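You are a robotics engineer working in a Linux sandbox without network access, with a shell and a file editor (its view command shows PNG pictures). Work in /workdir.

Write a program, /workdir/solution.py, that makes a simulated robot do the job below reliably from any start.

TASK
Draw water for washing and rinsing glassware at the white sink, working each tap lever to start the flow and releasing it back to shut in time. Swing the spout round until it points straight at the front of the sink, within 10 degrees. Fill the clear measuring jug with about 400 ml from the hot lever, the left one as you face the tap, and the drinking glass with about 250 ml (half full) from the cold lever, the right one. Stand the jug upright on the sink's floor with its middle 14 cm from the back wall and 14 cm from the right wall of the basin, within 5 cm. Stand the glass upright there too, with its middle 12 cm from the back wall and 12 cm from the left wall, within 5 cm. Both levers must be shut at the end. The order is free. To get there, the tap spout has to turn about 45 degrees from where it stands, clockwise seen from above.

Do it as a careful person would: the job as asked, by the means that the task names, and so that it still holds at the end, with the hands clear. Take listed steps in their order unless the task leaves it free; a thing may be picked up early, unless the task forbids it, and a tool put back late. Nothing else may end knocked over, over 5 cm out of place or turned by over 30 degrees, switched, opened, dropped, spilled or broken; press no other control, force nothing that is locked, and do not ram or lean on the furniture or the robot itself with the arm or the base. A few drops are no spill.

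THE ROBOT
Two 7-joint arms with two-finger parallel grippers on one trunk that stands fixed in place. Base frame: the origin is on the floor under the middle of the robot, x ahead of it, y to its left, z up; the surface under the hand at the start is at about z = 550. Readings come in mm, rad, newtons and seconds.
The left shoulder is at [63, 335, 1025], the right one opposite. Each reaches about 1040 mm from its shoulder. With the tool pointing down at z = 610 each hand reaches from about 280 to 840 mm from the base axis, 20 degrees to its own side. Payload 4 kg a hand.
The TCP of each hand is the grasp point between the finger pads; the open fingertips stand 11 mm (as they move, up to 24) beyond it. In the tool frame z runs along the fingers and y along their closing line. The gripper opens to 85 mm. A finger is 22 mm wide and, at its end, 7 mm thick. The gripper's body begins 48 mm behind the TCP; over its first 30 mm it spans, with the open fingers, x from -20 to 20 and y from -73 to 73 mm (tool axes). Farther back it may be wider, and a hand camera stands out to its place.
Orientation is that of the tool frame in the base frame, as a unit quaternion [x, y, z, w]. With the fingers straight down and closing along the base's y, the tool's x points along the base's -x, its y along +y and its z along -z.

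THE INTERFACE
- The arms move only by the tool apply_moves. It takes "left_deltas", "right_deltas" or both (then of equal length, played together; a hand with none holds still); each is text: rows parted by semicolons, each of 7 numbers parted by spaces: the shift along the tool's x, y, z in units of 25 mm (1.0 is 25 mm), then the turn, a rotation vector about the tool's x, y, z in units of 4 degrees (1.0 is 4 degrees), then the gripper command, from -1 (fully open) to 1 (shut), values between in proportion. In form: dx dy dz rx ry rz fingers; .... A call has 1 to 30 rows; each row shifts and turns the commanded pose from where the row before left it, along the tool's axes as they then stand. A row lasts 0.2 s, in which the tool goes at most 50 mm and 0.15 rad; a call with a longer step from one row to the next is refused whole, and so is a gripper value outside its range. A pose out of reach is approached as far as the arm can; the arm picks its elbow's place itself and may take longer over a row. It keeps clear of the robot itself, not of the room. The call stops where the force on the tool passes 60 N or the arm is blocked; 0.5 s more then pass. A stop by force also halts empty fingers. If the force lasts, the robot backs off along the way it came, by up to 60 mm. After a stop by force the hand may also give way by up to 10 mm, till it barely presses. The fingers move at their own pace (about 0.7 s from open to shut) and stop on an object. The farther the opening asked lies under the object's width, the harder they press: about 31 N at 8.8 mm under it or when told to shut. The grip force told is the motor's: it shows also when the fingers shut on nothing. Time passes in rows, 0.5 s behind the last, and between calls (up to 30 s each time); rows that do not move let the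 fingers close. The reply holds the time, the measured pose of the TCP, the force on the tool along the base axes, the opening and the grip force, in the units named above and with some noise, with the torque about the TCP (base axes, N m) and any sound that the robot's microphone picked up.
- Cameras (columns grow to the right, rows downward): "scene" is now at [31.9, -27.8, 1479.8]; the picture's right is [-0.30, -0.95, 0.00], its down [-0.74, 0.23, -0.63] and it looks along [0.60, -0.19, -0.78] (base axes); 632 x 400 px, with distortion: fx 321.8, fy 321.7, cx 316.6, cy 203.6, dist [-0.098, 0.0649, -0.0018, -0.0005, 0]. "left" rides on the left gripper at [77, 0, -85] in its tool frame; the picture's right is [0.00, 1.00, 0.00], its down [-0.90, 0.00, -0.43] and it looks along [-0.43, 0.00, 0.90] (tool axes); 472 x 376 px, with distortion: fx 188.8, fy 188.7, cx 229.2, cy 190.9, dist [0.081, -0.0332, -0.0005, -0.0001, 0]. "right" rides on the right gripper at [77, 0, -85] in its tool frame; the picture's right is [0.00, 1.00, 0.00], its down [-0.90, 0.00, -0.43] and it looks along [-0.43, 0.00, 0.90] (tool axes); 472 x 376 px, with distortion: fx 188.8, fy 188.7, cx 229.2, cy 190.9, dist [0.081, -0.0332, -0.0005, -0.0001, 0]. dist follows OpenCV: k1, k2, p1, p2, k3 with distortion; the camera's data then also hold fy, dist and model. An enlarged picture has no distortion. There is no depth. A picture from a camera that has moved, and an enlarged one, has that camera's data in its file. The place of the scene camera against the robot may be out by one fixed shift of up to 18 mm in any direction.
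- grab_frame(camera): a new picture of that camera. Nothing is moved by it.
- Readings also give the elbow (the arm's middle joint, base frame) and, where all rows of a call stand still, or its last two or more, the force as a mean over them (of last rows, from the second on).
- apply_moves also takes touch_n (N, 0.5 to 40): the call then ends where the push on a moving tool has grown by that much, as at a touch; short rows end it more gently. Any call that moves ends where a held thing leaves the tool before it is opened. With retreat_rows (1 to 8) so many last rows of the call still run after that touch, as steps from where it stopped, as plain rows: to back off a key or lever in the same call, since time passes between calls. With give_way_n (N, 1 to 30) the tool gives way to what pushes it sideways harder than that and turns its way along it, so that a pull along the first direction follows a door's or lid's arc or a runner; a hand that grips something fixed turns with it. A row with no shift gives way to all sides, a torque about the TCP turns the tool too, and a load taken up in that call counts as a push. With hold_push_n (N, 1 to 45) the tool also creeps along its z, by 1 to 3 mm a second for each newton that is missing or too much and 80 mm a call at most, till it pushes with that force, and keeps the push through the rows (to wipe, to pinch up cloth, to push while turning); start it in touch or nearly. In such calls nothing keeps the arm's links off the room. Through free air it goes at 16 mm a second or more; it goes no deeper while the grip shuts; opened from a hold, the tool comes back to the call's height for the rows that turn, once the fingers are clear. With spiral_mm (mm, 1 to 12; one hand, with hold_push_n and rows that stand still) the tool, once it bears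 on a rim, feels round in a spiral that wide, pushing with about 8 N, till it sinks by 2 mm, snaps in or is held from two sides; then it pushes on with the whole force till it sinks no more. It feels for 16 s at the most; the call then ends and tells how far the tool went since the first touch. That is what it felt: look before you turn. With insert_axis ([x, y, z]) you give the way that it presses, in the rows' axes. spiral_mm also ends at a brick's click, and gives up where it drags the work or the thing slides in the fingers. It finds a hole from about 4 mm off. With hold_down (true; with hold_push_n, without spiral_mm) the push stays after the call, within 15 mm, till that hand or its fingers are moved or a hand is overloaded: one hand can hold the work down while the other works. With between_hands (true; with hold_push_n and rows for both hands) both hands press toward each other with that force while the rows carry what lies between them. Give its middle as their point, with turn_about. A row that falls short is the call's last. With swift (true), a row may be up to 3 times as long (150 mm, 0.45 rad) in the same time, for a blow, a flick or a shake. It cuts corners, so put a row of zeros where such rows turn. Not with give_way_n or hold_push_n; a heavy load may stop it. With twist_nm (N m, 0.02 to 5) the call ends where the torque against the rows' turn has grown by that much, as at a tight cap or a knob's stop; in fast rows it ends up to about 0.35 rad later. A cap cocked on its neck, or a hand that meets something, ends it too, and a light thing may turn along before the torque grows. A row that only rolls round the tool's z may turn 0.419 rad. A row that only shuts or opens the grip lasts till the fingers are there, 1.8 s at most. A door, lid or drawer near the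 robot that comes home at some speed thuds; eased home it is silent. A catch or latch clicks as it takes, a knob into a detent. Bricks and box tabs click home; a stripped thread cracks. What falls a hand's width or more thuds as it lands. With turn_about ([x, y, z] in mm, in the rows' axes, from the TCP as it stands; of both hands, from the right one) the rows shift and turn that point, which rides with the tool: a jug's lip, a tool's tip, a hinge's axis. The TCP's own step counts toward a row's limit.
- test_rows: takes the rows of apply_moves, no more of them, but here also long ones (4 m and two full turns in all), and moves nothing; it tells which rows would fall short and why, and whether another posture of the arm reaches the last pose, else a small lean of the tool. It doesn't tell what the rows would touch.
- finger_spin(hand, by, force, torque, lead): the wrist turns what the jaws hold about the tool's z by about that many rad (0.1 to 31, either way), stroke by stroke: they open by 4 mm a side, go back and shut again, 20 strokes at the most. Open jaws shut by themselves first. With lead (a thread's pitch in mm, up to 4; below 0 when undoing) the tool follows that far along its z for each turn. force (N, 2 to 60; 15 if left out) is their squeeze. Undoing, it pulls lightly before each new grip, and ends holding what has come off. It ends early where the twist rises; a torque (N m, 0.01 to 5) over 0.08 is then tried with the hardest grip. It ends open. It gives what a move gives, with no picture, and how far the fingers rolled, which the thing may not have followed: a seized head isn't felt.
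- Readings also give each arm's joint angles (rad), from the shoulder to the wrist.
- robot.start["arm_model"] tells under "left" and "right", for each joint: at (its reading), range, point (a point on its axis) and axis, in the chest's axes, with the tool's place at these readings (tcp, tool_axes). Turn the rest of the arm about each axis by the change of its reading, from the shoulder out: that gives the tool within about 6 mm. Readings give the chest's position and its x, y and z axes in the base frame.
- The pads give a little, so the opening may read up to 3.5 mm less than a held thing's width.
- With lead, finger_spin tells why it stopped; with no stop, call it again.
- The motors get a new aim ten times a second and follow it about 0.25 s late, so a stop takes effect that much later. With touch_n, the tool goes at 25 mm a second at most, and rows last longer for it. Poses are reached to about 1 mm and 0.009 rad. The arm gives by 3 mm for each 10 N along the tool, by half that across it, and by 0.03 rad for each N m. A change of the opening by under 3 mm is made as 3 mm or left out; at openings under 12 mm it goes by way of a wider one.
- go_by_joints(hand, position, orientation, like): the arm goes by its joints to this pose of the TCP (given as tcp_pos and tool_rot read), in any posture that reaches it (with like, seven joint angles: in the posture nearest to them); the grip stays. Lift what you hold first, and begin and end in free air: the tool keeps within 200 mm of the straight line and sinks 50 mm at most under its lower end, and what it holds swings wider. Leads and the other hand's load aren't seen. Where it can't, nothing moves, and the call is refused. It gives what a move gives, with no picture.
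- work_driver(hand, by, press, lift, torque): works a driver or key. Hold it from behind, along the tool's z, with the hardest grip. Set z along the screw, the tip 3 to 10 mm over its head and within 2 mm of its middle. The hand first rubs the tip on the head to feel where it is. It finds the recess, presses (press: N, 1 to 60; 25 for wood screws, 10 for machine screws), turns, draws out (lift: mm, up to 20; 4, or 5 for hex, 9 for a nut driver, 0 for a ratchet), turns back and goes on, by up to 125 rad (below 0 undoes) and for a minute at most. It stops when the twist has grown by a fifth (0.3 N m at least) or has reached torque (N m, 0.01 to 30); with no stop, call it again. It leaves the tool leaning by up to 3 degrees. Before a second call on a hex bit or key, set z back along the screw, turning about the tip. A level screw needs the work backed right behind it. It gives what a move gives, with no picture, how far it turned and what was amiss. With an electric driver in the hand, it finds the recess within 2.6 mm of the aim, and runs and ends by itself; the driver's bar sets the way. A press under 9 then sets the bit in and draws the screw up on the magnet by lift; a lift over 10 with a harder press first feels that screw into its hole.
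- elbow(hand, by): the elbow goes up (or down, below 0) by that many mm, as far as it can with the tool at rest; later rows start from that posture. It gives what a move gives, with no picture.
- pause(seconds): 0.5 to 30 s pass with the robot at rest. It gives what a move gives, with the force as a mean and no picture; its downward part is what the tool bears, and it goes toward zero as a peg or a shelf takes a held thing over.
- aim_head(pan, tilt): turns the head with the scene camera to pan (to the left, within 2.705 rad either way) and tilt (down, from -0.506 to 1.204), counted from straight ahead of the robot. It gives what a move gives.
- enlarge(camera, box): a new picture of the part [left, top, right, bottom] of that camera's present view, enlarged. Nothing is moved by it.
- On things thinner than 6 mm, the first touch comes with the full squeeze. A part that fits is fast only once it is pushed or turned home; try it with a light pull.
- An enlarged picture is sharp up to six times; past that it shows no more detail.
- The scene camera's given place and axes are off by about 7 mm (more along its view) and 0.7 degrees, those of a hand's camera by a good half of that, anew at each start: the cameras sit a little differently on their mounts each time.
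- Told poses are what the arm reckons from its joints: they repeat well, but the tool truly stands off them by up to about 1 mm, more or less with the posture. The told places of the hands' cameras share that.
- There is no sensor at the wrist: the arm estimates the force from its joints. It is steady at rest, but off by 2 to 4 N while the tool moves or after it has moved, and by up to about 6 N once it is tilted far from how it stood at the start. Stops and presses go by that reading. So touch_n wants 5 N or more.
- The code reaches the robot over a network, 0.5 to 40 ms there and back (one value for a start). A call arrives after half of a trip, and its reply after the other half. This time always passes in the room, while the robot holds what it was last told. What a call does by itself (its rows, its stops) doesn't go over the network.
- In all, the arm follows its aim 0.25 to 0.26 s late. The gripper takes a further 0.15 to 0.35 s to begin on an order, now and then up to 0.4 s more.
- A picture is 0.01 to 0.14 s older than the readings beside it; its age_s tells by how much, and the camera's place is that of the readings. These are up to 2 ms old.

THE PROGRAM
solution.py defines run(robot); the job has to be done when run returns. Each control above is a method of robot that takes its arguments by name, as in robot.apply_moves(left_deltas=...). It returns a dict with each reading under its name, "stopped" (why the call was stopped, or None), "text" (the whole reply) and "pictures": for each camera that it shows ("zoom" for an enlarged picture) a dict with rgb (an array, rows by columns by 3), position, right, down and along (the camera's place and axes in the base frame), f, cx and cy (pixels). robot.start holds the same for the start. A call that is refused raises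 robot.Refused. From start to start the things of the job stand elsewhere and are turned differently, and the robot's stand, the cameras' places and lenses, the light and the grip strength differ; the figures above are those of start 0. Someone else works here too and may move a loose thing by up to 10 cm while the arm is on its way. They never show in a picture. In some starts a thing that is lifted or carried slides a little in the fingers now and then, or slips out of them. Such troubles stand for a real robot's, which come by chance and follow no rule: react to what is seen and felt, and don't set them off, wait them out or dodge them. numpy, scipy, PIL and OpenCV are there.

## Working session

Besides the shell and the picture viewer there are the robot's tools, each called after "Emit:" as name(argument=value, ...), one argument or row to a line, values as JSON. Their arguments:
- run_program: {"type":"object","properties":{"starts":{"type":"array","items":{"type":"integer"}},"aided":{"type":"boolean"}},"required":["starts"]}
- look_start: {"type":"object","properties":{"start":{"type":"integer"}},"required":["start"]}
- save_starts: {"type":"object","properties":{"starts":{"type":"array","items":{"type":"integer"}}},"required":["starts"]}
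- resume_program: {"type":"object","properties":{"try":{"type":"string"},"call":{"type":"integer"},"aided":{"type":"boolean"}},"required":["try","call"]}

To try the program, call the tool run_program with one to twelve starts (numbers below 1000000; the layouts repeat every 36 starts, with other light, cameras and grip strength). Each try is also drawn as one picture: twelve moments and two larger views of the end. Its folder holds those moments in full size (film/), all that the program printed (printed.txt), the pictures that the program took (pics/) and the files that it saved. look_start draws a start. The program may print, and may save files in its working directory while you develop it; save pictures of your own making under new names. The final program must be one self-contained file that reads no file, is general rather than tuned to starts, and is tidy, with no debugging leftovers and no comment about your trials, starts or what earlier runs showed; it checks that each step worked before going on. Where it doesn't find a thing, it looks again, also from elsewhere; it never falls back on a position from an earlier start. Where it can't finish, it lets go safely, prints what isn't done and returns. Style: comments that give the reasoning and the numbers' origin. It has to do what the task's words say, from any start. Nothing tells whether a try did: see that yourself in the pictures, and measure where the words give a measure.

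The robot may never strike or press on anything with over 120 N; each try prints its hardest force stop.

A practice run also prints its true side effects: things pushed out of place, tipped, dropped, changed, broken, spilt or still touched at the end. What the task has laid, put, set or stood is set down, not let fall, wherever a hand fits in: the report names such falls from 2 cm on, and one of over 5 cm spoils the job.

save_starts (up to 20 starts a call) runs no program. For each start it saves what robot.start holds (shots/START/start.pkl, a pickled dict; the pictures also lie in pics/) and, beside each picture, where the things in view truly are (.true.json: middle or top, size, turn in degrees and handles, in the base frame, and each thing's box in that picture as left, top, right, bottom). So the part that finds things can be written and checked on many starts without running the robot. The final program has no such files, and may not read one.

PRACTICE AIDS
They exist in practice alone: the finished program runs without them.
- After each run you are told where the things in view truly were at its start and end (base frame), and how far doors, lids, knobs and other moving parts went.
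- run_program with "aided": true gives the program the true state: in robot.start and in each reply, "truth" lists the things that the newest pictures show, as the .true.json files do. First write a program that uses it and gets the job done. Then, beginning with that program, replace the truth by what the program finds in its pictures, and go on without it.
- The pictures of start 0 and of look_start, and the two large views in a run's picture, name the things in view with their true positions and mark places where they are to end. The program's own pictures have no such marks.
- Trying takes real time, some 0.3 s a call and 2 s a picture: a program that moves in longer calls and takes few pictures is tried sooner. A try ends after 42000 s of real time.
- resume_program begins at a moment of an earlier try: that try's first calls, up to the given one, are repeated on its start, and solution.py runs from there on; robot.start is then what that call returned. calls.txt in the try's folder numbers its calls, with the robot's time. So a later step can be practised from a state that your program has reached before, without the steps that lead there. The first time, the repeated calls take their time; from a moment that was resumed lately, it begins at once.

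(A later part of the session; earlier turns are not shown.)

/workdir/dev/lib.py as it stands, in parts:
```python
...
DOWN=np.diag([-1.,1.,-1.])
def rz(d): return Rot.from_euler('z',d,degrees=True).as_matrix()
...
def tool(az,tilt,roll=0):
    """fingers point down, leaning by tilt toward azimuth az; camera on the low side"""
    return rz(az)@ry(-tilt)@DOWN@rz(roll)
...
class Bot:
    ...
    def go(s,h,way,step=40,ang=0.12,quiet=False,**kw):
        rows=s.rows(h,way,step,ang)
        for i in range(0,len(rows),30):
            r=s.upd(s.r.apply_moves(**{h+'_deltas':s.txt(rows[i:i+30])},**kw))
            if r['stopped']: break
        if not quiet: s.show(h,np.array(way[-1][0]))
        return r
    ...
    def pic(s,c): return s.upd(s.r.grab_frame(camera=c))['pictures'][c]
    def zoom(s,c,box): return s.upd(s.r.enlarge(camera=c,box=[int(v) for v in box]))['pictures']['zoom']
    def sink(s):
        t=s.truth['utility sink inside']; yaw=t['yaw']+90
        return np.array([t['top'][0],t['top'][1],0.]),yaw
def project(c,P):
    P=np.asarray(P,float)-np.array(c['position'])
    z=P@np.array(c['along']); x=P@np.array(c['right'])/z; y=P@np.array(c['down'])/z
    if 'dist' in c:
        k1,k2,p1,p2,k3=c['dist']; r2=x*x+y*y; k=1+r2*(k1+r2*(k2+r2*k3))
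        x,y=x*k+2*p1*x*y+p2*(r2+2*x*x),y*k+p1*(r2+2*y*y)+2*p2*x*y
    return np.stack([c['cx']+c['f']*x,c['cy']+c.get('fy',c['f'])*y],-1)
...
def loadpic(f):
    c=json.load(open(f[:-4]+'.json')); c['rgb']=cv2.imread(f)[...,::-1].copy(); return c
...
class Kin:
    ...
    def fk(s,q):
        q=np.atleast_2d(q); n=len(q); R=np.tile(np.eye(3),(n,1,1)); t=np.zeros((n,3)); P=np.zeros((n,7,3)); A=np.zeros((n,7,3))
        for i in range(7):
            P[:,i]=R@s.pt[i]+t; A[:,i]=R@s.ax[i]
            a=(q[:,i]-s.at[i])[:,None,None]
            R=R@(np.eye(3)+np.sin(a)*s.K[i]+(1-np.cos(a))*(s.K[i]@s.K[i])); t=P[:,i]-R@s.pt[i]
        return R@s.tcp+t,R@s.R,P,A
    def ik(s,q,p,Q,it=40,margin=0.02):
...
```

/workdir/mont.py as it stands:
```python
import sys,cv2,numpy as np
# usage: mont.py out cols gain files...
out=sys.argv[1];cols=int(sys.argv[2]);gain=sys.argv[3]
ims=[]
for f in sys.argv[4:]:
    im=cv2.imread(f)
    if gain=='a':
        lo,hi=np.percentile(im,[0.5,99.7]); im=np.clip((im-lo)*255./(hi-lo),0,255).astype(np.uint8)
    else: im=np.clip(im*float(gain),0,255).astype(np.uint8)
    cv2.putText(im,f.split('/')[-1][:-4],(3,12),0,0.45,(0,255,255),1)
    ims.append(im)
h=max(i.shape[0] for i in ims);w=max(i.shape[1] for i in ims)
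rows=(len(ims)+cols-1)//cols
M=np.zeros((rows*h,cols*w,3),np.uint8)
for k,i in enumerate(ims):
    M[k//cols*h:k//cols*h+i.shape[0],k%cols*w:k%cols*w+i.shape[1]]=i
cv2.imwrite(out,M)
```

View /tmp/m.png

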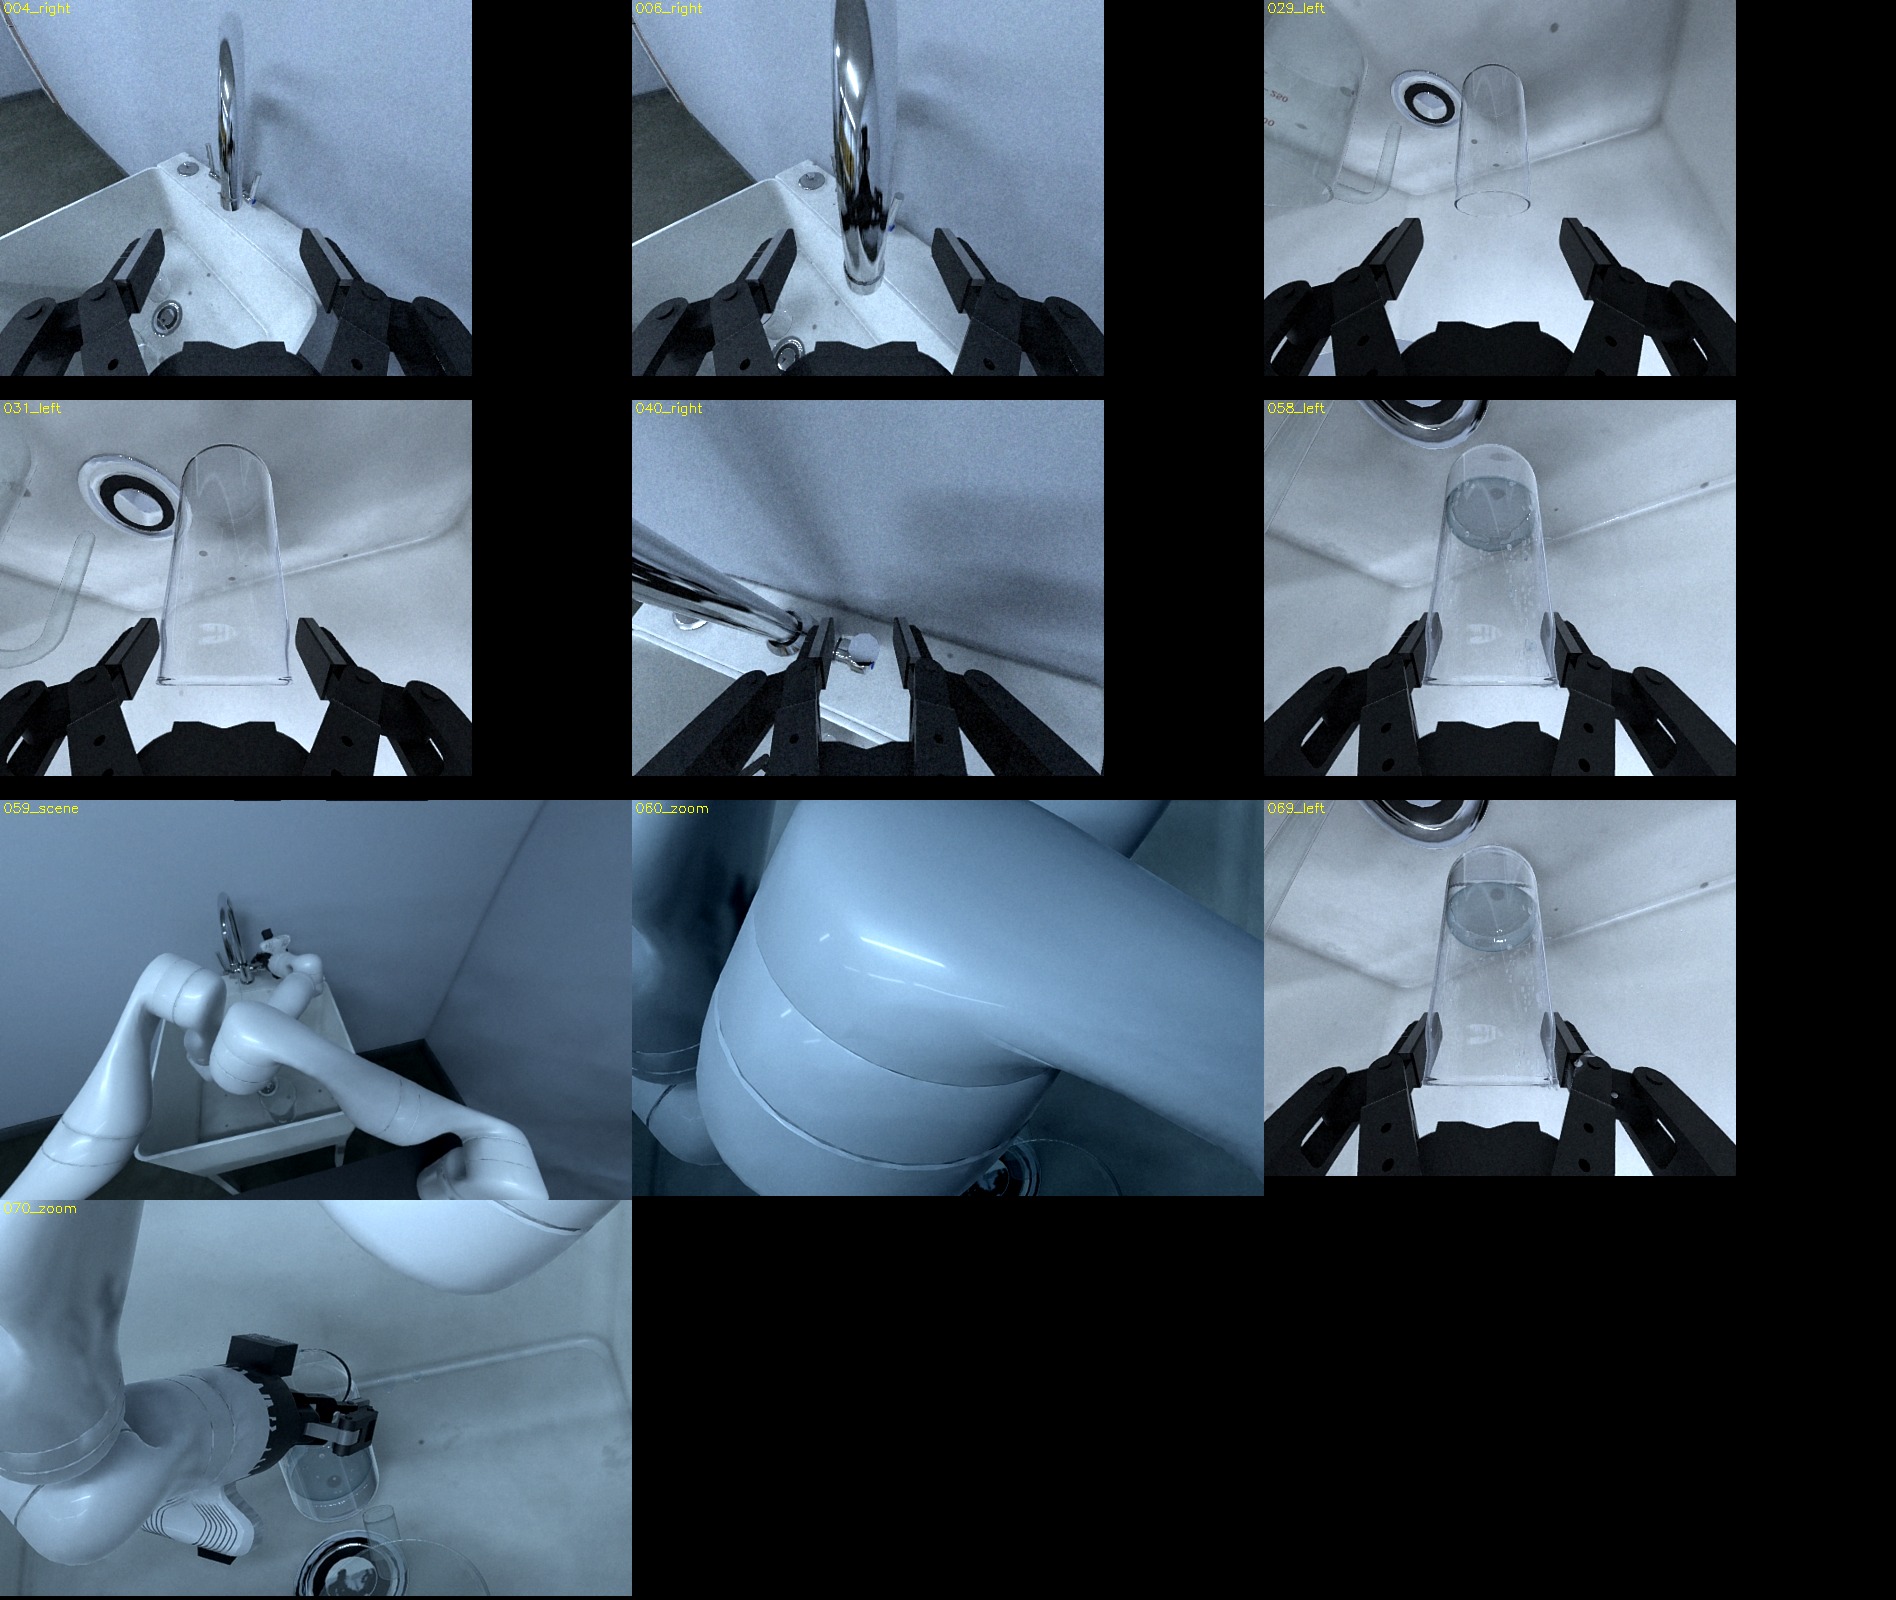

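```bash
cd /workdir; python3 - <<'E'
import sys,re,ast; sys.path.insert(0,'/workdir/dev')
from lib import *
st=pickle.load(open('shots/2/start.pkl','rb'))
K={h:Kin(st,h) for h in('left','right')}
from scipy.spatial.transform import Slerp
for run in('004','005','006'):
  prev={h:np.array(st[h+'_joint angles']) for h in K}
  for l in open(f'runs/{run}_start2/printed.txt'):
    m=re.match(r't([\d.]+) (\w+) p \[([^\]]*)\].* q (\[[^\]]*\]) el (\[[^\]]*\])',l)
    if not m: continue
    h=m[2];q1=np.array(ast.literal_eval(m[4]));q0=prev[h];prev[h]=q1
    if 'err' not in l: continue
    k=K[h];p,R,P,A=k.fk([q0,q1]);sl=Slerp([0,1],Rot.from_matrix(R));q=q0
    for t in np.linspace(0,1,40): q,ok=k.ik(q,p[0]+t*(p[1]-p[0]),sl(t).as_matrix(),3,0)
    e=k.fk(q)[2][0,3]
    print(run,m[1],h,'len %.0f'%np.linalg.norm(p[1]-p[0]),'fkerr %.1f'%np.linalg.norm(p[1]-np.array(m[3].split(),float)),'elbow moved %.0f'%np.linalg.norm(P[1,3]-P[0,3]),'mis %.0f'%np.linalg.norm(e-P[1,3]),(q[0]-q1))
c=loadpic('runs/006_start2/pics/069_left.png')
im=cv2.resize(c['rgb'][...,::-1],None,fx=2,fy=2,interpolation=cv2.INTER_CUBIC);im=cv2.convertScaleAbs(im,alpha=1.8)
t=np.linspace(0,2*np.pi,40)
for z,r in((564,34),(712,35),(564+50,32.5),(564+60,32.5)):
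    for uv in project(c,np.c_[601+r*np.cos(t),53+r*np.sin(t),t*0+z]): cv2.circle(im,tuple(int(v*2+1) for v in uv),1,(0,0,255) if z!=624 else (0,255,0),-1)
cv2.imwrite('/tmp/m.png',im[:620,250:700])
E
```

```text
004 2.7 right len 249 fkerr 0.9 elbow moved 157 mis 3 [-0.03  0.   -0.02 -0.   -0.   -0.   -0.  ]
004 5.0 left len 316 fkerr 1.3 elbow moved 89 mis 1 [ 0.01 -0.    0.02  0.   -0.02 -0.   -0.02]
004 8.2 left len 85 fkerr 0.5 elbow moved 519 mis 87 [-0.09 -0.19  0.24 -0.   -0.22 -0.27  0.  ]
004 10.3 left len 96 fkerr 0.7 elbow moved 257 mis 53 [-0.06 -0.11  0.31 -0.   -0.31 -0.17 -0.  ]
004 12.8 left len 180 fkerr 0.8 elbow moved 56 mis 64 [ 0.04  0.15 -0.13  0.    0.08  0.17  0.1 ]
004 15.2 left len 325 fkerr 0.6 elbow moved 322 mis 61 [ 0.13  0.12 -0.12 -0.    0.1   0.05 -0.19]
004 18.8 right len 447 fkerr 0.5 elbow moved 321 mis 2 [ 0.01 -0.    0.01  0.   -0.01  0.    0.01]
004 20.9 right len 152 fkerr 0.7 elbow moved 70 mis 1 [ 0. -0.  0.  0. -0.  0.  0.]
005 2.7 right len 249 fkerr 0.9 elbow moved 157 mis 3 [-0.03  0.   -0.02 -0.   -0.   -0.   -0.  ]
005 8.4 left len 444 fkerr 1.1 elbow moved 220 mis 27 [ 0.12  0.03  0.18  0.   -0.02  0.09 -0.03]
005 11.7 left len 91 fkerr 0.5 elbow moved 89 mis 0 [ 0.  0.  0.  0. -0.  0. -0.]
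005 14.5 left len 5 fkerr 0.6 elbow moved 32 mis 3 [-0.01 -0.   -0.02 -0.   -0.   -0.01  0.01]
005 15.3 left len 5 fkerr 0.4 elbow moved 37 mis 12 [-0.03 -0.02 -0.06 -0.   -0.02 -0.03  0.05]
005 16.0 left len 6 fkerr 0.7 elbow moved 40 mis 15 [-0.04 -0.02 -0.07 -0.   -0.01 -0.03  0.06]
005 16.7 left len 6 fkerr 0.8 elbow moved 29 mis 2 [-0.   -0.   -0.01 -0.   -0.   -0.    0.01]
005 17.7 left len 14 fkerr 0.8 elbow moved 60 mis 3 [-0.01 -0.01 -0.01 -0.    0.   -0.    0.01]
005 19.3 left len 7 fkerr 0.9 elbow moved 106 mis 113 [ 0.26  0.15  0.42  0.01 -0.02  0.03 -0.37]
005 24.8 left len 52 fkerr 1.0 elbow moved 11 mis 8 [-0.02 -0.01 -0.03 -0.    0.01 -0.    0.02]
006 1.9 left len 107 fkerr 0.3 elbow moved 32 mis 1 [ 0.02 -0.    0.01  0.    0.    0.   -0.  ]
006 7.7 right len 248 fkerr 0.3 elbow moved 45 mis 1 [-0.01 -0.   -0.01 -0.    0.   -0.    0.  ]
006 9.6 right len 101 fkerr 0.8 elbow moved 82 mis 0 [ 0.  0.  0.  0. -0.  0. -0.]
006 12.4 right len 34 fkerr 1.0 elbow moved 47 mis 0 [ 0.  0.  0.  0.  0.  0. -0.]
006 14.1 right len 50 fkerr 0.7 elbow moved 141 mis 4 [-0.01 -0.01 -0.02 -0.   -0.01 -0.    0.03]
006 19.3 right len 48 fkerr 0.6 elbow moved 357 mis 193 [ 0.   -0.46 -0.53 -0.   -1.37 -0.63  1.68]
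006 20.2 right len 19 fkerr 1.0 elbow moved 23 mis 8 [-0.01  0.02  0.02 -0.   -0.02  0.03  0.  ]
006 21.1 right len 13 fkerr 0.4 elbow moved 29 mis 2 [-0.    0.    0.   -0.   -0.01  0.01  0.  ]
006 22.0 right len 12 fkerr 0.7 elbow moved 35 mis 2 [-0.    0.01  0.01 -0.   -0.01  0.01  0.  ]
006 26.7 right len 101 fkerr 0.7 elbow moved 129 mis 159 [ 0.23 -0.31 -0.41  0.01  0.32 -0.51 -0.09]
006 28.4 right len 238 fkerr 0.8 elbow moved 129 mis 23 [ 0.05 -0.03 -0.04  0.    0.   -0.07  0.  ]
006 33.5 right len 339 fkerr 2.0 elbow moved 345 mis 240 [ 0.1   0.57  0.88  0.   -0.53  0.77 -0.17]
006 41.1 left len 297 fkerr 0.7 elbow moved 99 mis 9 [ 2.92 -0.44  2.96  0.05 -0.25 -0.01  0.28]
006 43.7 left len 242 fkerr 0.7 elbow moved 379 mis 79 [-0.23 -0.04 -0.31 -0.01 -0.17  0.1   0.29]
006 45.4 left len 78 fkerr 0.7 elbow moved 69 mis 1 [-0. -0. -0. -0. -0.  0.  0.]
006 49.7 left len 15 fkerr 1.1 elbow moved 19 mis 0 [-0. -0. -0. -0. -0.  0.  0.]
006 53.3 left len 94 fkerr 0.8 elbow moved 35 mis 2 [-0.01 -0.   -0.01 -0.   -0.01  0.    0.01]
006 54.8 right len 90 fkerr 0.8 elbow moved 87 mis 4 [ 0.01  0.01  0.02  0.   -0.01  0.01  0.  ]
006 66.7 right len 21 fkerr 1.0 elbow moved 126 mis 24 [-0.03 -0.05 -0.08 -0.   -0.03 -0.04  0.1 ]
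006 77.4 right len 18 fkerr 1.0 elbow moved 109 mis 5 [ 0.01  0.01  0.02  0.   -0.01  0.01 -0.  ]
```

View /tmp/m.png

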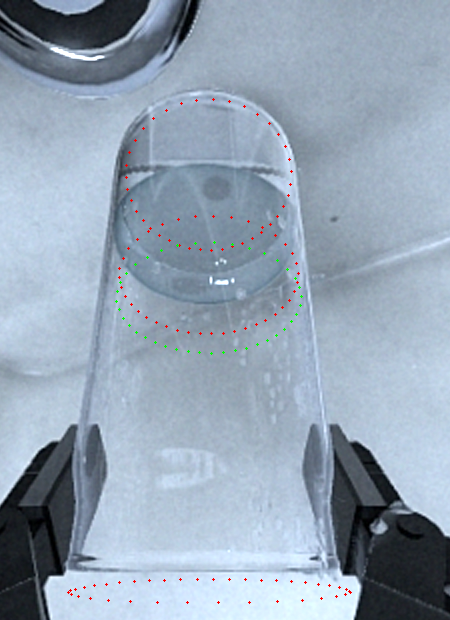

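```bash
cd /workdir; python3 - <<'E'
import sys,re,ast; sys.path.insert(0,'/workdir/dev')
from lib import *
out=[]
for n in ('058','069'):
  c=loadpic(f'runs/006_start2/pics/{n}_left.png')
  c['position']=np.array(c['position'])+[0,0,6]
  im=cv2.resize(c['rgb'][...,::-1],None,fx=4,fy=4,interpolation=cv2.INTER_CUBIC);im=cv2.convertScaleAbs(im,alpha=1.8)
  t=np.linspace(0,2*np.pi,40)
  for z,r,col in((564,35,(0,0,255)),(712,35,(0,0,255)),(564+35,33,(0,255,255)),(564+45,33,(0,255,0))):
    for uv in project(c,np.c_[600+r*np.cos(t),53+r*np.sin(t),t*0+z]): cv2.circle(im,tuple(int(v*4+2) for v in uv),2,col,-1)
  out.append(im[120:720,640:1160])
cv2.imwrite('/tmp/m.png',np.hstack(out))
E
```

```text
(no output)
```

View /tmp/m.png

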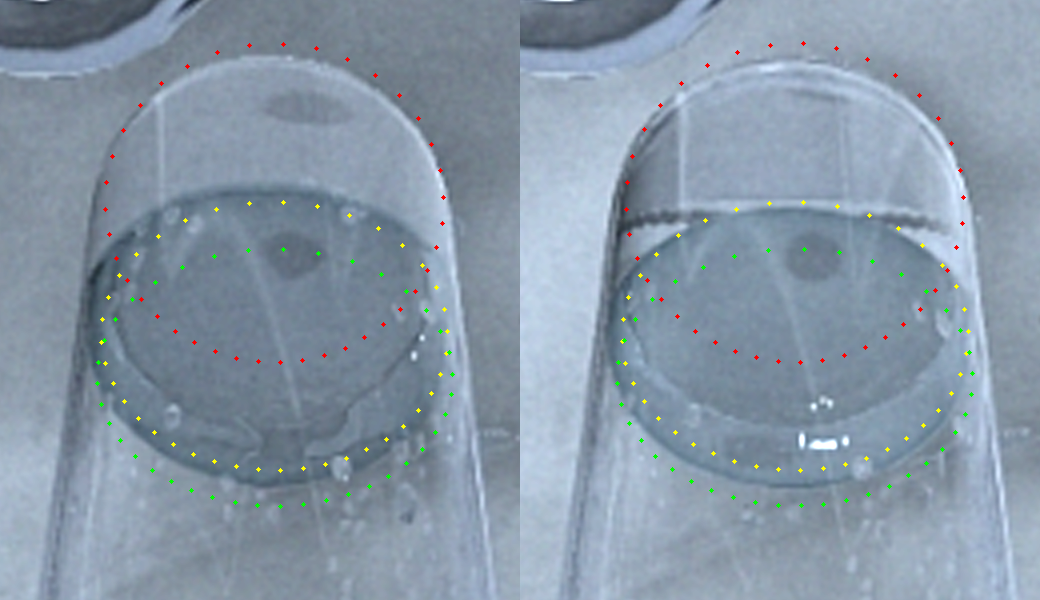

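```bash
cd /workdir; cat > solution.py <<'E'
import sys; sys.path.insert(0,'/workdir/dev')
from lib import *
def box(c,P,pad=4):
    uv=project(c,P); h,w=c['rgb'].shape[:2]
    return np.clip(np.r_[uv.min(0)-pad,uv.max(0)+pad],0,[w,h,w,h])
def run(robot):
    b=Bot(robot); O,yaw=b.sink(); S=rz(yaw)
    W=lambda u,v,z:O+S@np.array([u,v,z])
    basin=[W(u,v,z) for u in(-215,215) for v in(-250,250) for z in(550,700)]
    tap=[W(u,v,z) for u in(100,320) for v in(-190,120) for z in(880,1230)]
    data={'start':robot.start}
    b.go('left',[([300,330,1200],DOWN)],quiet=True)
    p=W(0,0,1080); az=np.degrees(np.arctan2(p[1]+335,p[0]-63))*0.5
    p[0]=min(p[0],560)-40; p[1]-=20
    b.go('right',[([p[0]-60,p[1],1200],None),(p,tool(az,-10))])
    c=b.pic('right'); data['r0']=c; data['r0z']=b.zoom('right',box(c,basin))
    b.go('right',[([p[0]-60,p[1],1200],DOWN),([300,-330,1200],DOWN)],quiet=True)
    c=b.pic('scene'); data['s']=c; data['tap']=b.zoom('scene',box(c,tap)); data['sz']=b.zoom('scene',box(c,basin))
    p=W(0,0,1000); az=np.degrees(np.arctan2(p[1]-335,p[0]-63))*0.3
    p[0]=min(p[0],560)-0; p[1]+=60
    b.go('left',[([p[0]-100,p[1],1200],None),(p,tool(az,-10))])
    c=b.pic('left'); data['l0']=c; data['l0z']=b.zoom('left',box(c,basin))
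    data['truth']=b.truth
    pickle.dump(data,open('data.pkl','wb'))
E
```

```text
(no output)
```

Emit:
run_program(
  starts=[36,37,41,50,51,52,60,66],
  aided=true,
)

```text
start 36: the program ran to its end; ended at 12 s after 11 calls; force stops 0; side effects: none; picture: runs/007_start36/film.png
truly, at the start (base frame, mm): tap spout middle [690.0, -105.0, 1130.0], turned to 45.0 degrees (shut 0.0, open 60.0); measuring jug middle [309.0, -99.0, 622.0], turned 4.0 degrees; utility sink inside top [443.0, -50.0, 550.0], turned -90.0 degrees; drinking glass middle [460.0, 116.0, 624.0], turned 58.0 degrees
truly, at the end (base frame, mm): tap spout middle [690.0, -105.0, 1130.0], turned to 45.0 degrees (shut 0.0, open 60.0); measuring jug middle [309.0, -99.0, 622.0], turned 4.0 degrees; utility sink inside top [443.0, -50.0, 550.0], turned -90.0 degrees; drinking glass middle [460.0, 116.0, 624.0], turned 58.0 degrees; cold tap middle [745.0, -114.0, 931.0], turned to 0.0 degrees (shut 0.0, open 85.0); plug middle [742.0, 199.0, 873.0], turned -90.0 degrees
truly, parts that move: tap spout turns from 0 (shut) to 60 (open) degrees: 45 at the start, 45 to 45 on the way, 45 at the end; cold tap turns from 0 (shut) to 85 (open) degrees: 0 at the start, 0 to 0 on the way, 0 at the end; hot tap turns from 0 (shut) to 85 (open) degrees: 0 at the start, 0 to 0 on the way, 0 at the end
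t4.4 right p [ 403.6  -69.7 1080.3] err [0.6 0.3 0.3] F [0.3, 3.0, 0.0]  M [-0.45, -0.07, 0.05] w 85.2 0.0 q [0.684, 0.412, 0.124, 1.243, -0.096, 1.66, 2.897] el [194.0, -228.1, 1410.0]  
t11.6 left p [442.3  10.8 999.8] err [-0.7  0.8 -0.2] F [0.1, 0.5, 0.1]  M [0.01, -0.05, -0.19] w 85.2 0.1 q [0.583, 0.611, -0.129, 1.175, -0.002, 1.517, 2.683] el [264.2, 201.9, 1370.1]

start 37: the program ran to its end; ended at 11 s after 11 calls; force stops 0; side effects: none; picture: runs/007_start37/film.png
truly, at the start (base frame, mm): tap spout middle [740.0, -105.0, 1130.0], turned to 45.0 degrees (shut 0.0, open 60.0); measuring jug middle [352.0, -87.0, 622.0], turned -42.0 degrees; utility sink inside top [493.0, -50.0, 550.0], turned -90.0 degrees; drinking glass middle [473.0, 118.0, 624.0], turned 145.0 degrees
truly, at the end (base frame, mm): tap spout middle [740.0, -105.0, 1130.0], turned to 45.0 degrees (shut 0.0, open 60.0); measuring jug middle [352.0, -87.0, 622.0], turned -42.0 degrees; utility sink inside top [493.0, -50.0, 550.0], turned -90.0 degrees; drinking glass middle [473.0, 118.0, 624.0], turned 145.0 degrees; hot tap middle [795.0, 14.0, 931.0], turned to 0.0 degrees (shut 0.0, open 85.0); cold tap middle [795.0, -114.0, 931.0], turned to 0.0 degrees (shut 0.0, open 85.0); plug middle [776.0, 170.0, 873.0], turned -90.0 degrees
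truly, parts that move: tap spout turns from 0 (shut) to 60 (open) degrees: 45 at the start, 45 to 45 on the way, 45 at the end; cold tap turns from 0 (shut) to 85 (open) degrees: 0 at the start, 0 to 0 on the way, 0 at the end; hot tap turns from 0 (shut) to 85 (open) degrees: 0 at the start, 0 to 0 on the way, 0 at the end
t4.2 right p [ 453.1  -69.5 1079.9] err [ 0.1  0.5 -0.1] F [-1.1, -0.8, 1.5]  M [0.06, -0.28, -0.12] w 85.3 0.0 q [0.607, 0.52, 0.103, 1.068, -0.089, 1.728, 2.915] el [235.0, -215.2, 1390.1]  
t11.2 left p [491.9   8.4 999.9] err [-1.1 -1.6 -0.1] F [-0.7, -0.6, 2.1]  M [-0.12, -0.05, 0.0] w 85.3 0.1 q [0.562, 0.723, -0.082, 0.967, -0.021, 1.618, 2.738] el [298.1, 187.0, 1340.9]

start 41: the program ran to its end; ended at 11 s after 11 calls; force stops 0; side effects: none; picture: runs/007_start41/film.png
truly, at the start (base frame, mm): tap spout middle [740.0, -105.0, 1130.0], turned to 45.0 degrees (shut 0.0, open 60.0); measuring jug middle [640.0, -19.0, 622.0], turned -77.0 degrees; utility sink inside top [493.0, -50.0, 550.0], turned -90.0 degrees; drinking glass middle [418.0, 101.0, 624.0], turned -36.0 degrees
truly, at the end (base frame, mm): tap spout middle [740.0, -105.0, 1130.0], turned to 45.0 degrees (shut 0.0, open 60.0); measuring jug middle [640.0, -19.0, 622.0], turned -77.0 degrees; utility sink inside top [493.0, -50.0, 550.0], turned -90.0 degrees; drinking glass middle [418.0, 101.0, 624.0], turned -36.0 degrees; cold tap middle [795.0, -114.0, 931.0], turned to 0.0 degrees (shut 0.0, open 85.0); plug middle [792.0, 192.0, 873.0], turned -90.0 degrees
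truly, parts that move: tap spout turns from 0 (shut) to 60 (open) degrees: 45 at the start, 45 to 45 on the way, 45 at the end; cold tap turns from 0 (shut) to 85 (open) degrees: 0 at the start, 0 to 0 on the way, 0 at the end; hot tap turns from 0 (shut) to 85 (open) degrees: 0 at the start, 0 to 0 on the way, 0 at the end
t4.0 right p [ 453.4  -69.6 1079.4] err [ 0.4  0.4 -0.6] F [-1.8, 0.4, 0.2]  M [0.01, -0.21, 0.08] w 85.1 0.0 q [0.527, 0.525, -0.049, 1.061, -0.023, 1.726, 2.866] el [245.1, -228.9, 1389.0]  
t11.1 left p [493.8   9.9 999.7] err [ 0.8 -0.1 -0.3] F [1.2, 1.9, 1.1]  M [-0.32, 0.1, -0.02] w 85.1 0.1 q [0.56, 0.721, -0.084, 0.969, -0.014, 1.613, 2.733] el [298.2, 187.0, 1341.0]

start 50: the program ran to its end; ended at 7 s after 11 calls; force stops 0; side effects: none; picture: runs/007_start50/film.png
truly, at the start (base frame, mm): tap spout middle [732.0, -103.0, 1130.0], turned to 45.0 degrees (shut 0.0, open 60.0); measuring jug middle [566.0, 185.0, 622.0], turned -24.0 degrees; utility sink inside top [596.0, 111.0, 550.0], turned -135.0 degrees; drinking glass middle [760.0, 133.0, 624.0], turned 18.0 degrees
truly, at the end (base frame, mm): tap spout middle [732.0, -103.0, 1130.0], turned to 45.0 degrees (shut 0.0, open 60.0); measuring jug middle [566.0, 185.0, 622.0], turned -24.0 degrees; utility sink inside top [596.0, 111.0, 550.0], turned -135.0 degrees; drinking glass middle [760.0, 133.0, 624.0], turned 18.0 degrees; hot tap middle [855.0, -58.0, 931.0], turned to 0.0 degrees (shut 0.0, open 85.0); cold tap middle [765.0, -148.0, 931.0], turned to 0.0 degrees (shut 0.0, open 85.0); plug middle [934.0, 26.0, 873.0], turned -135.0 degrees
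truly, parts that move: tap spout turns from 0 (shut) to 60 (open) degrees: 45 at the start, 45 to 45 on the way, 45 at the end; hot tap turns from 0 (shut) to 85 (open) degrees: 0 at the start, 0 to 0 on the way, 0 at the end; cold tap turns from 0 (shut) to 85 (open) degrees: 0 at the start, 0 to 0 on the way, 0 at the end
t3.4 right p [ 430.3   32.6 1207.9] err [-89.7 -58.4 127.9] F [0.2, 0.7, -0.4]  M [-0.13, -0.1, 0.1] w 85.3 0.1 q [0.771, 0.604, -0.007, 0.482, 0.007, 2.051, 2.367] el [235.0, -167.1, 1370.8]  
t7.3 left p [ 561.1  171.1 1000.4] err [1.1 0.1 0.4] F [-0.9, 0.4, 0.7]  M [-0.27, -0.02, -0.02] w 85.3 0.0 q [0.332, 0.688, 0.094, 1.026, -0.08, 1.604, 3.005] el [315.0, 248.0, 1350.0]

start 51: the program ran to its end; ended at 11 s after 11 calls; force stops 0; side effects: none; picture: runs/007_start51/film.png
truly, at the start (base frame, mm): tap spout middle [790.0, -55.0, 1130.0], turned to 45.0 degrees (shut 0.0, open 60.0); measuring jug middle [436.0, 40.0, 622.0], turned 44.0 degrees; utility sink inside top [543.0, 0.0, 550.0], turned -90.0 degrees; drinking glass middle [651.0, 173.0, 624.0], turned -93.0 degrees
truly, at the end (base frame, mm): tap spout middle [790.0, -55.0, 1130.0], turned to 45.0 degrees (shut 0.0, open 60.0); measuring jug middle [436.0, 40.0, 622.0], turned 44.0 degrees; utility sink inside top [543.0, 0.0, 550.0], turned -90.0 degrees; drinking glass middle [651.0, 173.0, 624.0], turned -93.0 degrees; cold tap middle [845.0, -64.0, 931.0], turned to 0.0 degrees (shut 0.0, open 85.0); plug middle [810.0, 220.0, 873.0], turned -90.0 degrees
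truly, parts that move: tap spout turns from 0 (shut) to 60 (open) degrees: 45 at the start, 45 to 45 on the way, 45 at the end; cold tap turns from 0 (shut) to 85 (open) degrees: 0 at the start, 0 to 0 on the way, 0 at the end; hot tap turns from 0 (shut) to 85 (open) degrees: 0 at the start, 0 to 0 on the way, 0 at the end
t3.9 right p [ 502.4  -20.3 1080.4] err [-0.6 -0.3  0.4] F [-1.2, -1.0, -1.5]  M [-0.07, -0.18, -0.18] w 85.0 0.0 q [0.524, 0.74, -0.168, 0.682, 0.052, 1.892, 2.806] el [308.0, -193.0, 1336.1]  
t11.3 left p [ 543.    59.3 1001. ] err [ 0.  -0.7  1. ] F [1.2, -0.6, 1.9]  M [0.04, 0.1, -0.08] w 85.0 0.1 q [0.478, 0.764, 0.005, 0.878, -0.059, 1.665, 2.845] el [321.2, 201.0, 1327.9]

start 52: the program ran to its end; ended at 11 s after 11 calls; force stops 0; side effects: none; picture: runs/007_start52/film.png
truly, at the start (base frame, mm): tap spout middle [810.0, 25.0, 1130.0], turned to 45.0 degrees (shut 0.0, open 60.0); measuring jug middle [754.0, -84.0, 622.0], turned -3.0 degrees; utility sink inside top [596.0, -111.0, 550.0], turned -45.0 degrees; drinking glass middle [583.0, -12.0, 624.0], turned -62.0 degrees
truly, at the end (base frame, mm): tap spout middle [810.0, 25.0, 1130.0], turned to 45.0 degrees (shut 0.0, open 60.0); measuring jug middle [754.0, -84.0, 622.0], turned -3.0 degrees; utility sink inside top [596.0, -111.0, 550.0], turned -45.0 degrees; drinking glass middle [583.0, -12.0, 624.0], turned -62.0 degrees; hot tap middle [765.0, 148.0, 931.0], turned to 0.0 degrees (shut 0.0, open 85.0)
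truly, parts that move: tap spout turns from 0 (shut) to 60 (open) degrees: 45 at the start, 45 to 45 on the way, 45 at the end; hot tap turns from 0 (shut) to 85 (open) degrees: 0 at the start, 0 to 0 on the way, 0 at the end; cold tap turns from 0 (shut) to 85 (open) degrees: 0 at the start, 0 to 0 on the way, 0 at the end
t4.0 right p [ 520.1 -130.5 1080.4] err [0.1 0.5 0.4] F [-1.3, 1.0, -1.1]  M [-0.19, -0.28, 0.06] w 85.3 0.1 q [0.424, 0.606, 0.082, 0.918, -0.073, 1.792, 2.978] el [281.1, -236.2, 1370.1]  
t10.5 left p [ 451.4  -30.3 1198.6] err [-108.6   20.7  198.6] F [-0.7, 0.8, 0.6]  M [-0.07, 0.16, 0.11] w 85.3 0.0 q [0.74, 0.641, -0.01, 0.447, 0.009, 2.047, 2.398] el [249.2, 163.9, 1362.0]

start 60: the program ran to its end; ended at 11 s after 11 calls; force stops 0; side effects: none; picture: runs/007_start60/film.png
truly, at the start (base frame, mm): tap spout middle [810.0, 95.0, 1130.0], turned to 45.0 degrees (shut 0.0, open 60.0); measuring jug middle [509.0, -150.0, 622.0], turned -69.0 degrees; utility sink inside top [596.0, -40.0, 550.0], turned -45.0 degrees; drinking glass middle [654.0, 151.0, 624.0], turned 6.0 degrees
truly, at the end (base frame, mm): tap spout middle [810.0, 95.0, 1130.0], turned to 45.0 degrees (shut 0.0, open 60.0); measuring jug middle [509.0, -150.0, 622.0], turned -69.0 degrees; utility sink inside top [596.0, -40.0, 550.0], turned -45.0 degrees; drinking glass middle [654.0, 151.0, 624.0], turned 6.0 degrees; hot tap middle [765.0, 218.0, 931.0], turned to 0.0 degrees (shut 0.0, open 85.0); cold tap middle [855.0, 128.0, 931.0], turned to 0.0 degrees (shut 0.0, open 85.0); plug middle [678.0, 301.0, 873.0], turned -45.0 degrees
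truly, parts that move: tap spout turns from 0 (shut) to 60 (open) degrees: 45 at the start, 45 to 45 on the way, 45 at the end; hot tap turns from 0 (shut) to 85 (open) degrees: 0 at the start, 0 to 0 on the way, 0 at the end; cold tap turns from 0 (shut) to 85 (open) degrees: 0 at the start, 0 to 0 on the way, 0 at the end
t4.3 right p [ 520.3  -59.9 1080.2] err [0.3 0.1 0.2] F [1.7, 0.5, 1.3]  M [-0.02, 0.02, -0.04] w 85.3 0.1 q [0.431, 0.719, -0.202, 0.726, 0.075, 1.871, 2.819] el [314.0, -220.1, 1342.0]  
t11.2 left p [557.9  19.8 999.2] err [-2.1 -0.2 -0.8] F [-1.5, 1.9, -2.0]  M [-0.22, -0.06, -0.12] w 85.3 0.2 q [0.578, 0.876, 0.187, 0.668, -0.197, 1.777, 2.855] el [334.0, 157.7, 1292.9]

start 66: the program ran to its end; ended at 12 s after 11 calls; force stops 0; side effects: none; picture: runs/007_start66/film.png
truly, at the start (base frame, mm): tap spout middle [740.0, -105.0, 1130.0], turned to 45.0 degrees (shut 0.0, open 60.0); measuring jug middle [340.0, -33.0, 622.0], turned -107.0 degrees; utility sink inside top [493.0, -50.0, 550.0], turned -90.0 degrees; drinking glass middle [547.0, 167.0, 624.0], turned 112.0 degrees
truly, at the end (base frame, mm): tap spout middle [740.0, -105.0, 1130.0], turned to 45.0 degrees (shut 0.0, open 60.0); measuring jug middle [340.0, -33.0, 622.0], turned -107.0 degrees; utility sink inside top [493.0, -50.0, 550.0], turned -90.0 degrees; drinking glass middle [547.0, 167.0, 624.0], turned 112.0 degrees; hot tap middle [795.0, 14.0, 931.0], turned to 0.0 degrees (shut 0.0, open 85.0); cold tap middle [795.0, -114.0, 931.0], turned to 0.0 degrees (shut 0.0, open 85.0); plug middle [767.0, 170.0, 873.0], turned -90.0 degrees
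truly, parts that move: tap spout turns from 0 (shut) to 60 (open) degrees: 45 at the start, 45 to 45 on the way, 45 at the end; cold tap turns from 0 (shut) to 85 (open) degrees: 0 at the start, 0 to 0 on the way, 0 at the end; hot tap turns from 0 (shut) to 85 (open) degrees: 0 at the start, 0 to 0 on the way, 0 at the end
t4.6 right p [ 453.9  -70.1 1079.9] err [ 0.9 -0.1 -0.1] F [-0.8, 1.7, 0.4]  M [-0.2, -0.12, 0.13] w 85.1 0.1 q [0.648, 0.522, 0.187, 1.068, -0.129, 1.733, 2.944] el [232.0, -207.0, 1389.1]  
t12.4 left p [ 493.5   11.5 1001.1] err [0.5 1.5 1.1] F [-2.8, 1.1, 0.3]  M [-0.2, -0.46, -0.09] w 85.1 0.0 q [0.553, 0.717, -0.098, 0.972, -0.002, 1.614, 2.728] el [298.1, 188.9, 1341.9]
```

```bash
cd /workdir; ls runs
```

```text
003_start1
004_start2
005_start2
006_start2
007_start36
007_start37
007_start41
007_start50
007_start51
007_start52
007_start60
007_start66
```

```bash
cd /workdir; python3 mont.py /tmp/m.png 4 a $(for s in 36 41 51 66; do ls runs/007_start$s/pics/*zoom.png; done); python3 -c "
import cv2;m=cv2.imread('/tmp/m.png');cv2.imwrite('/tmp/m.png',cv2.resize(m,None,fx=.75,fy=.75,interpolation=cv2.INTER_AREA))"
```

```text
(no output)
```

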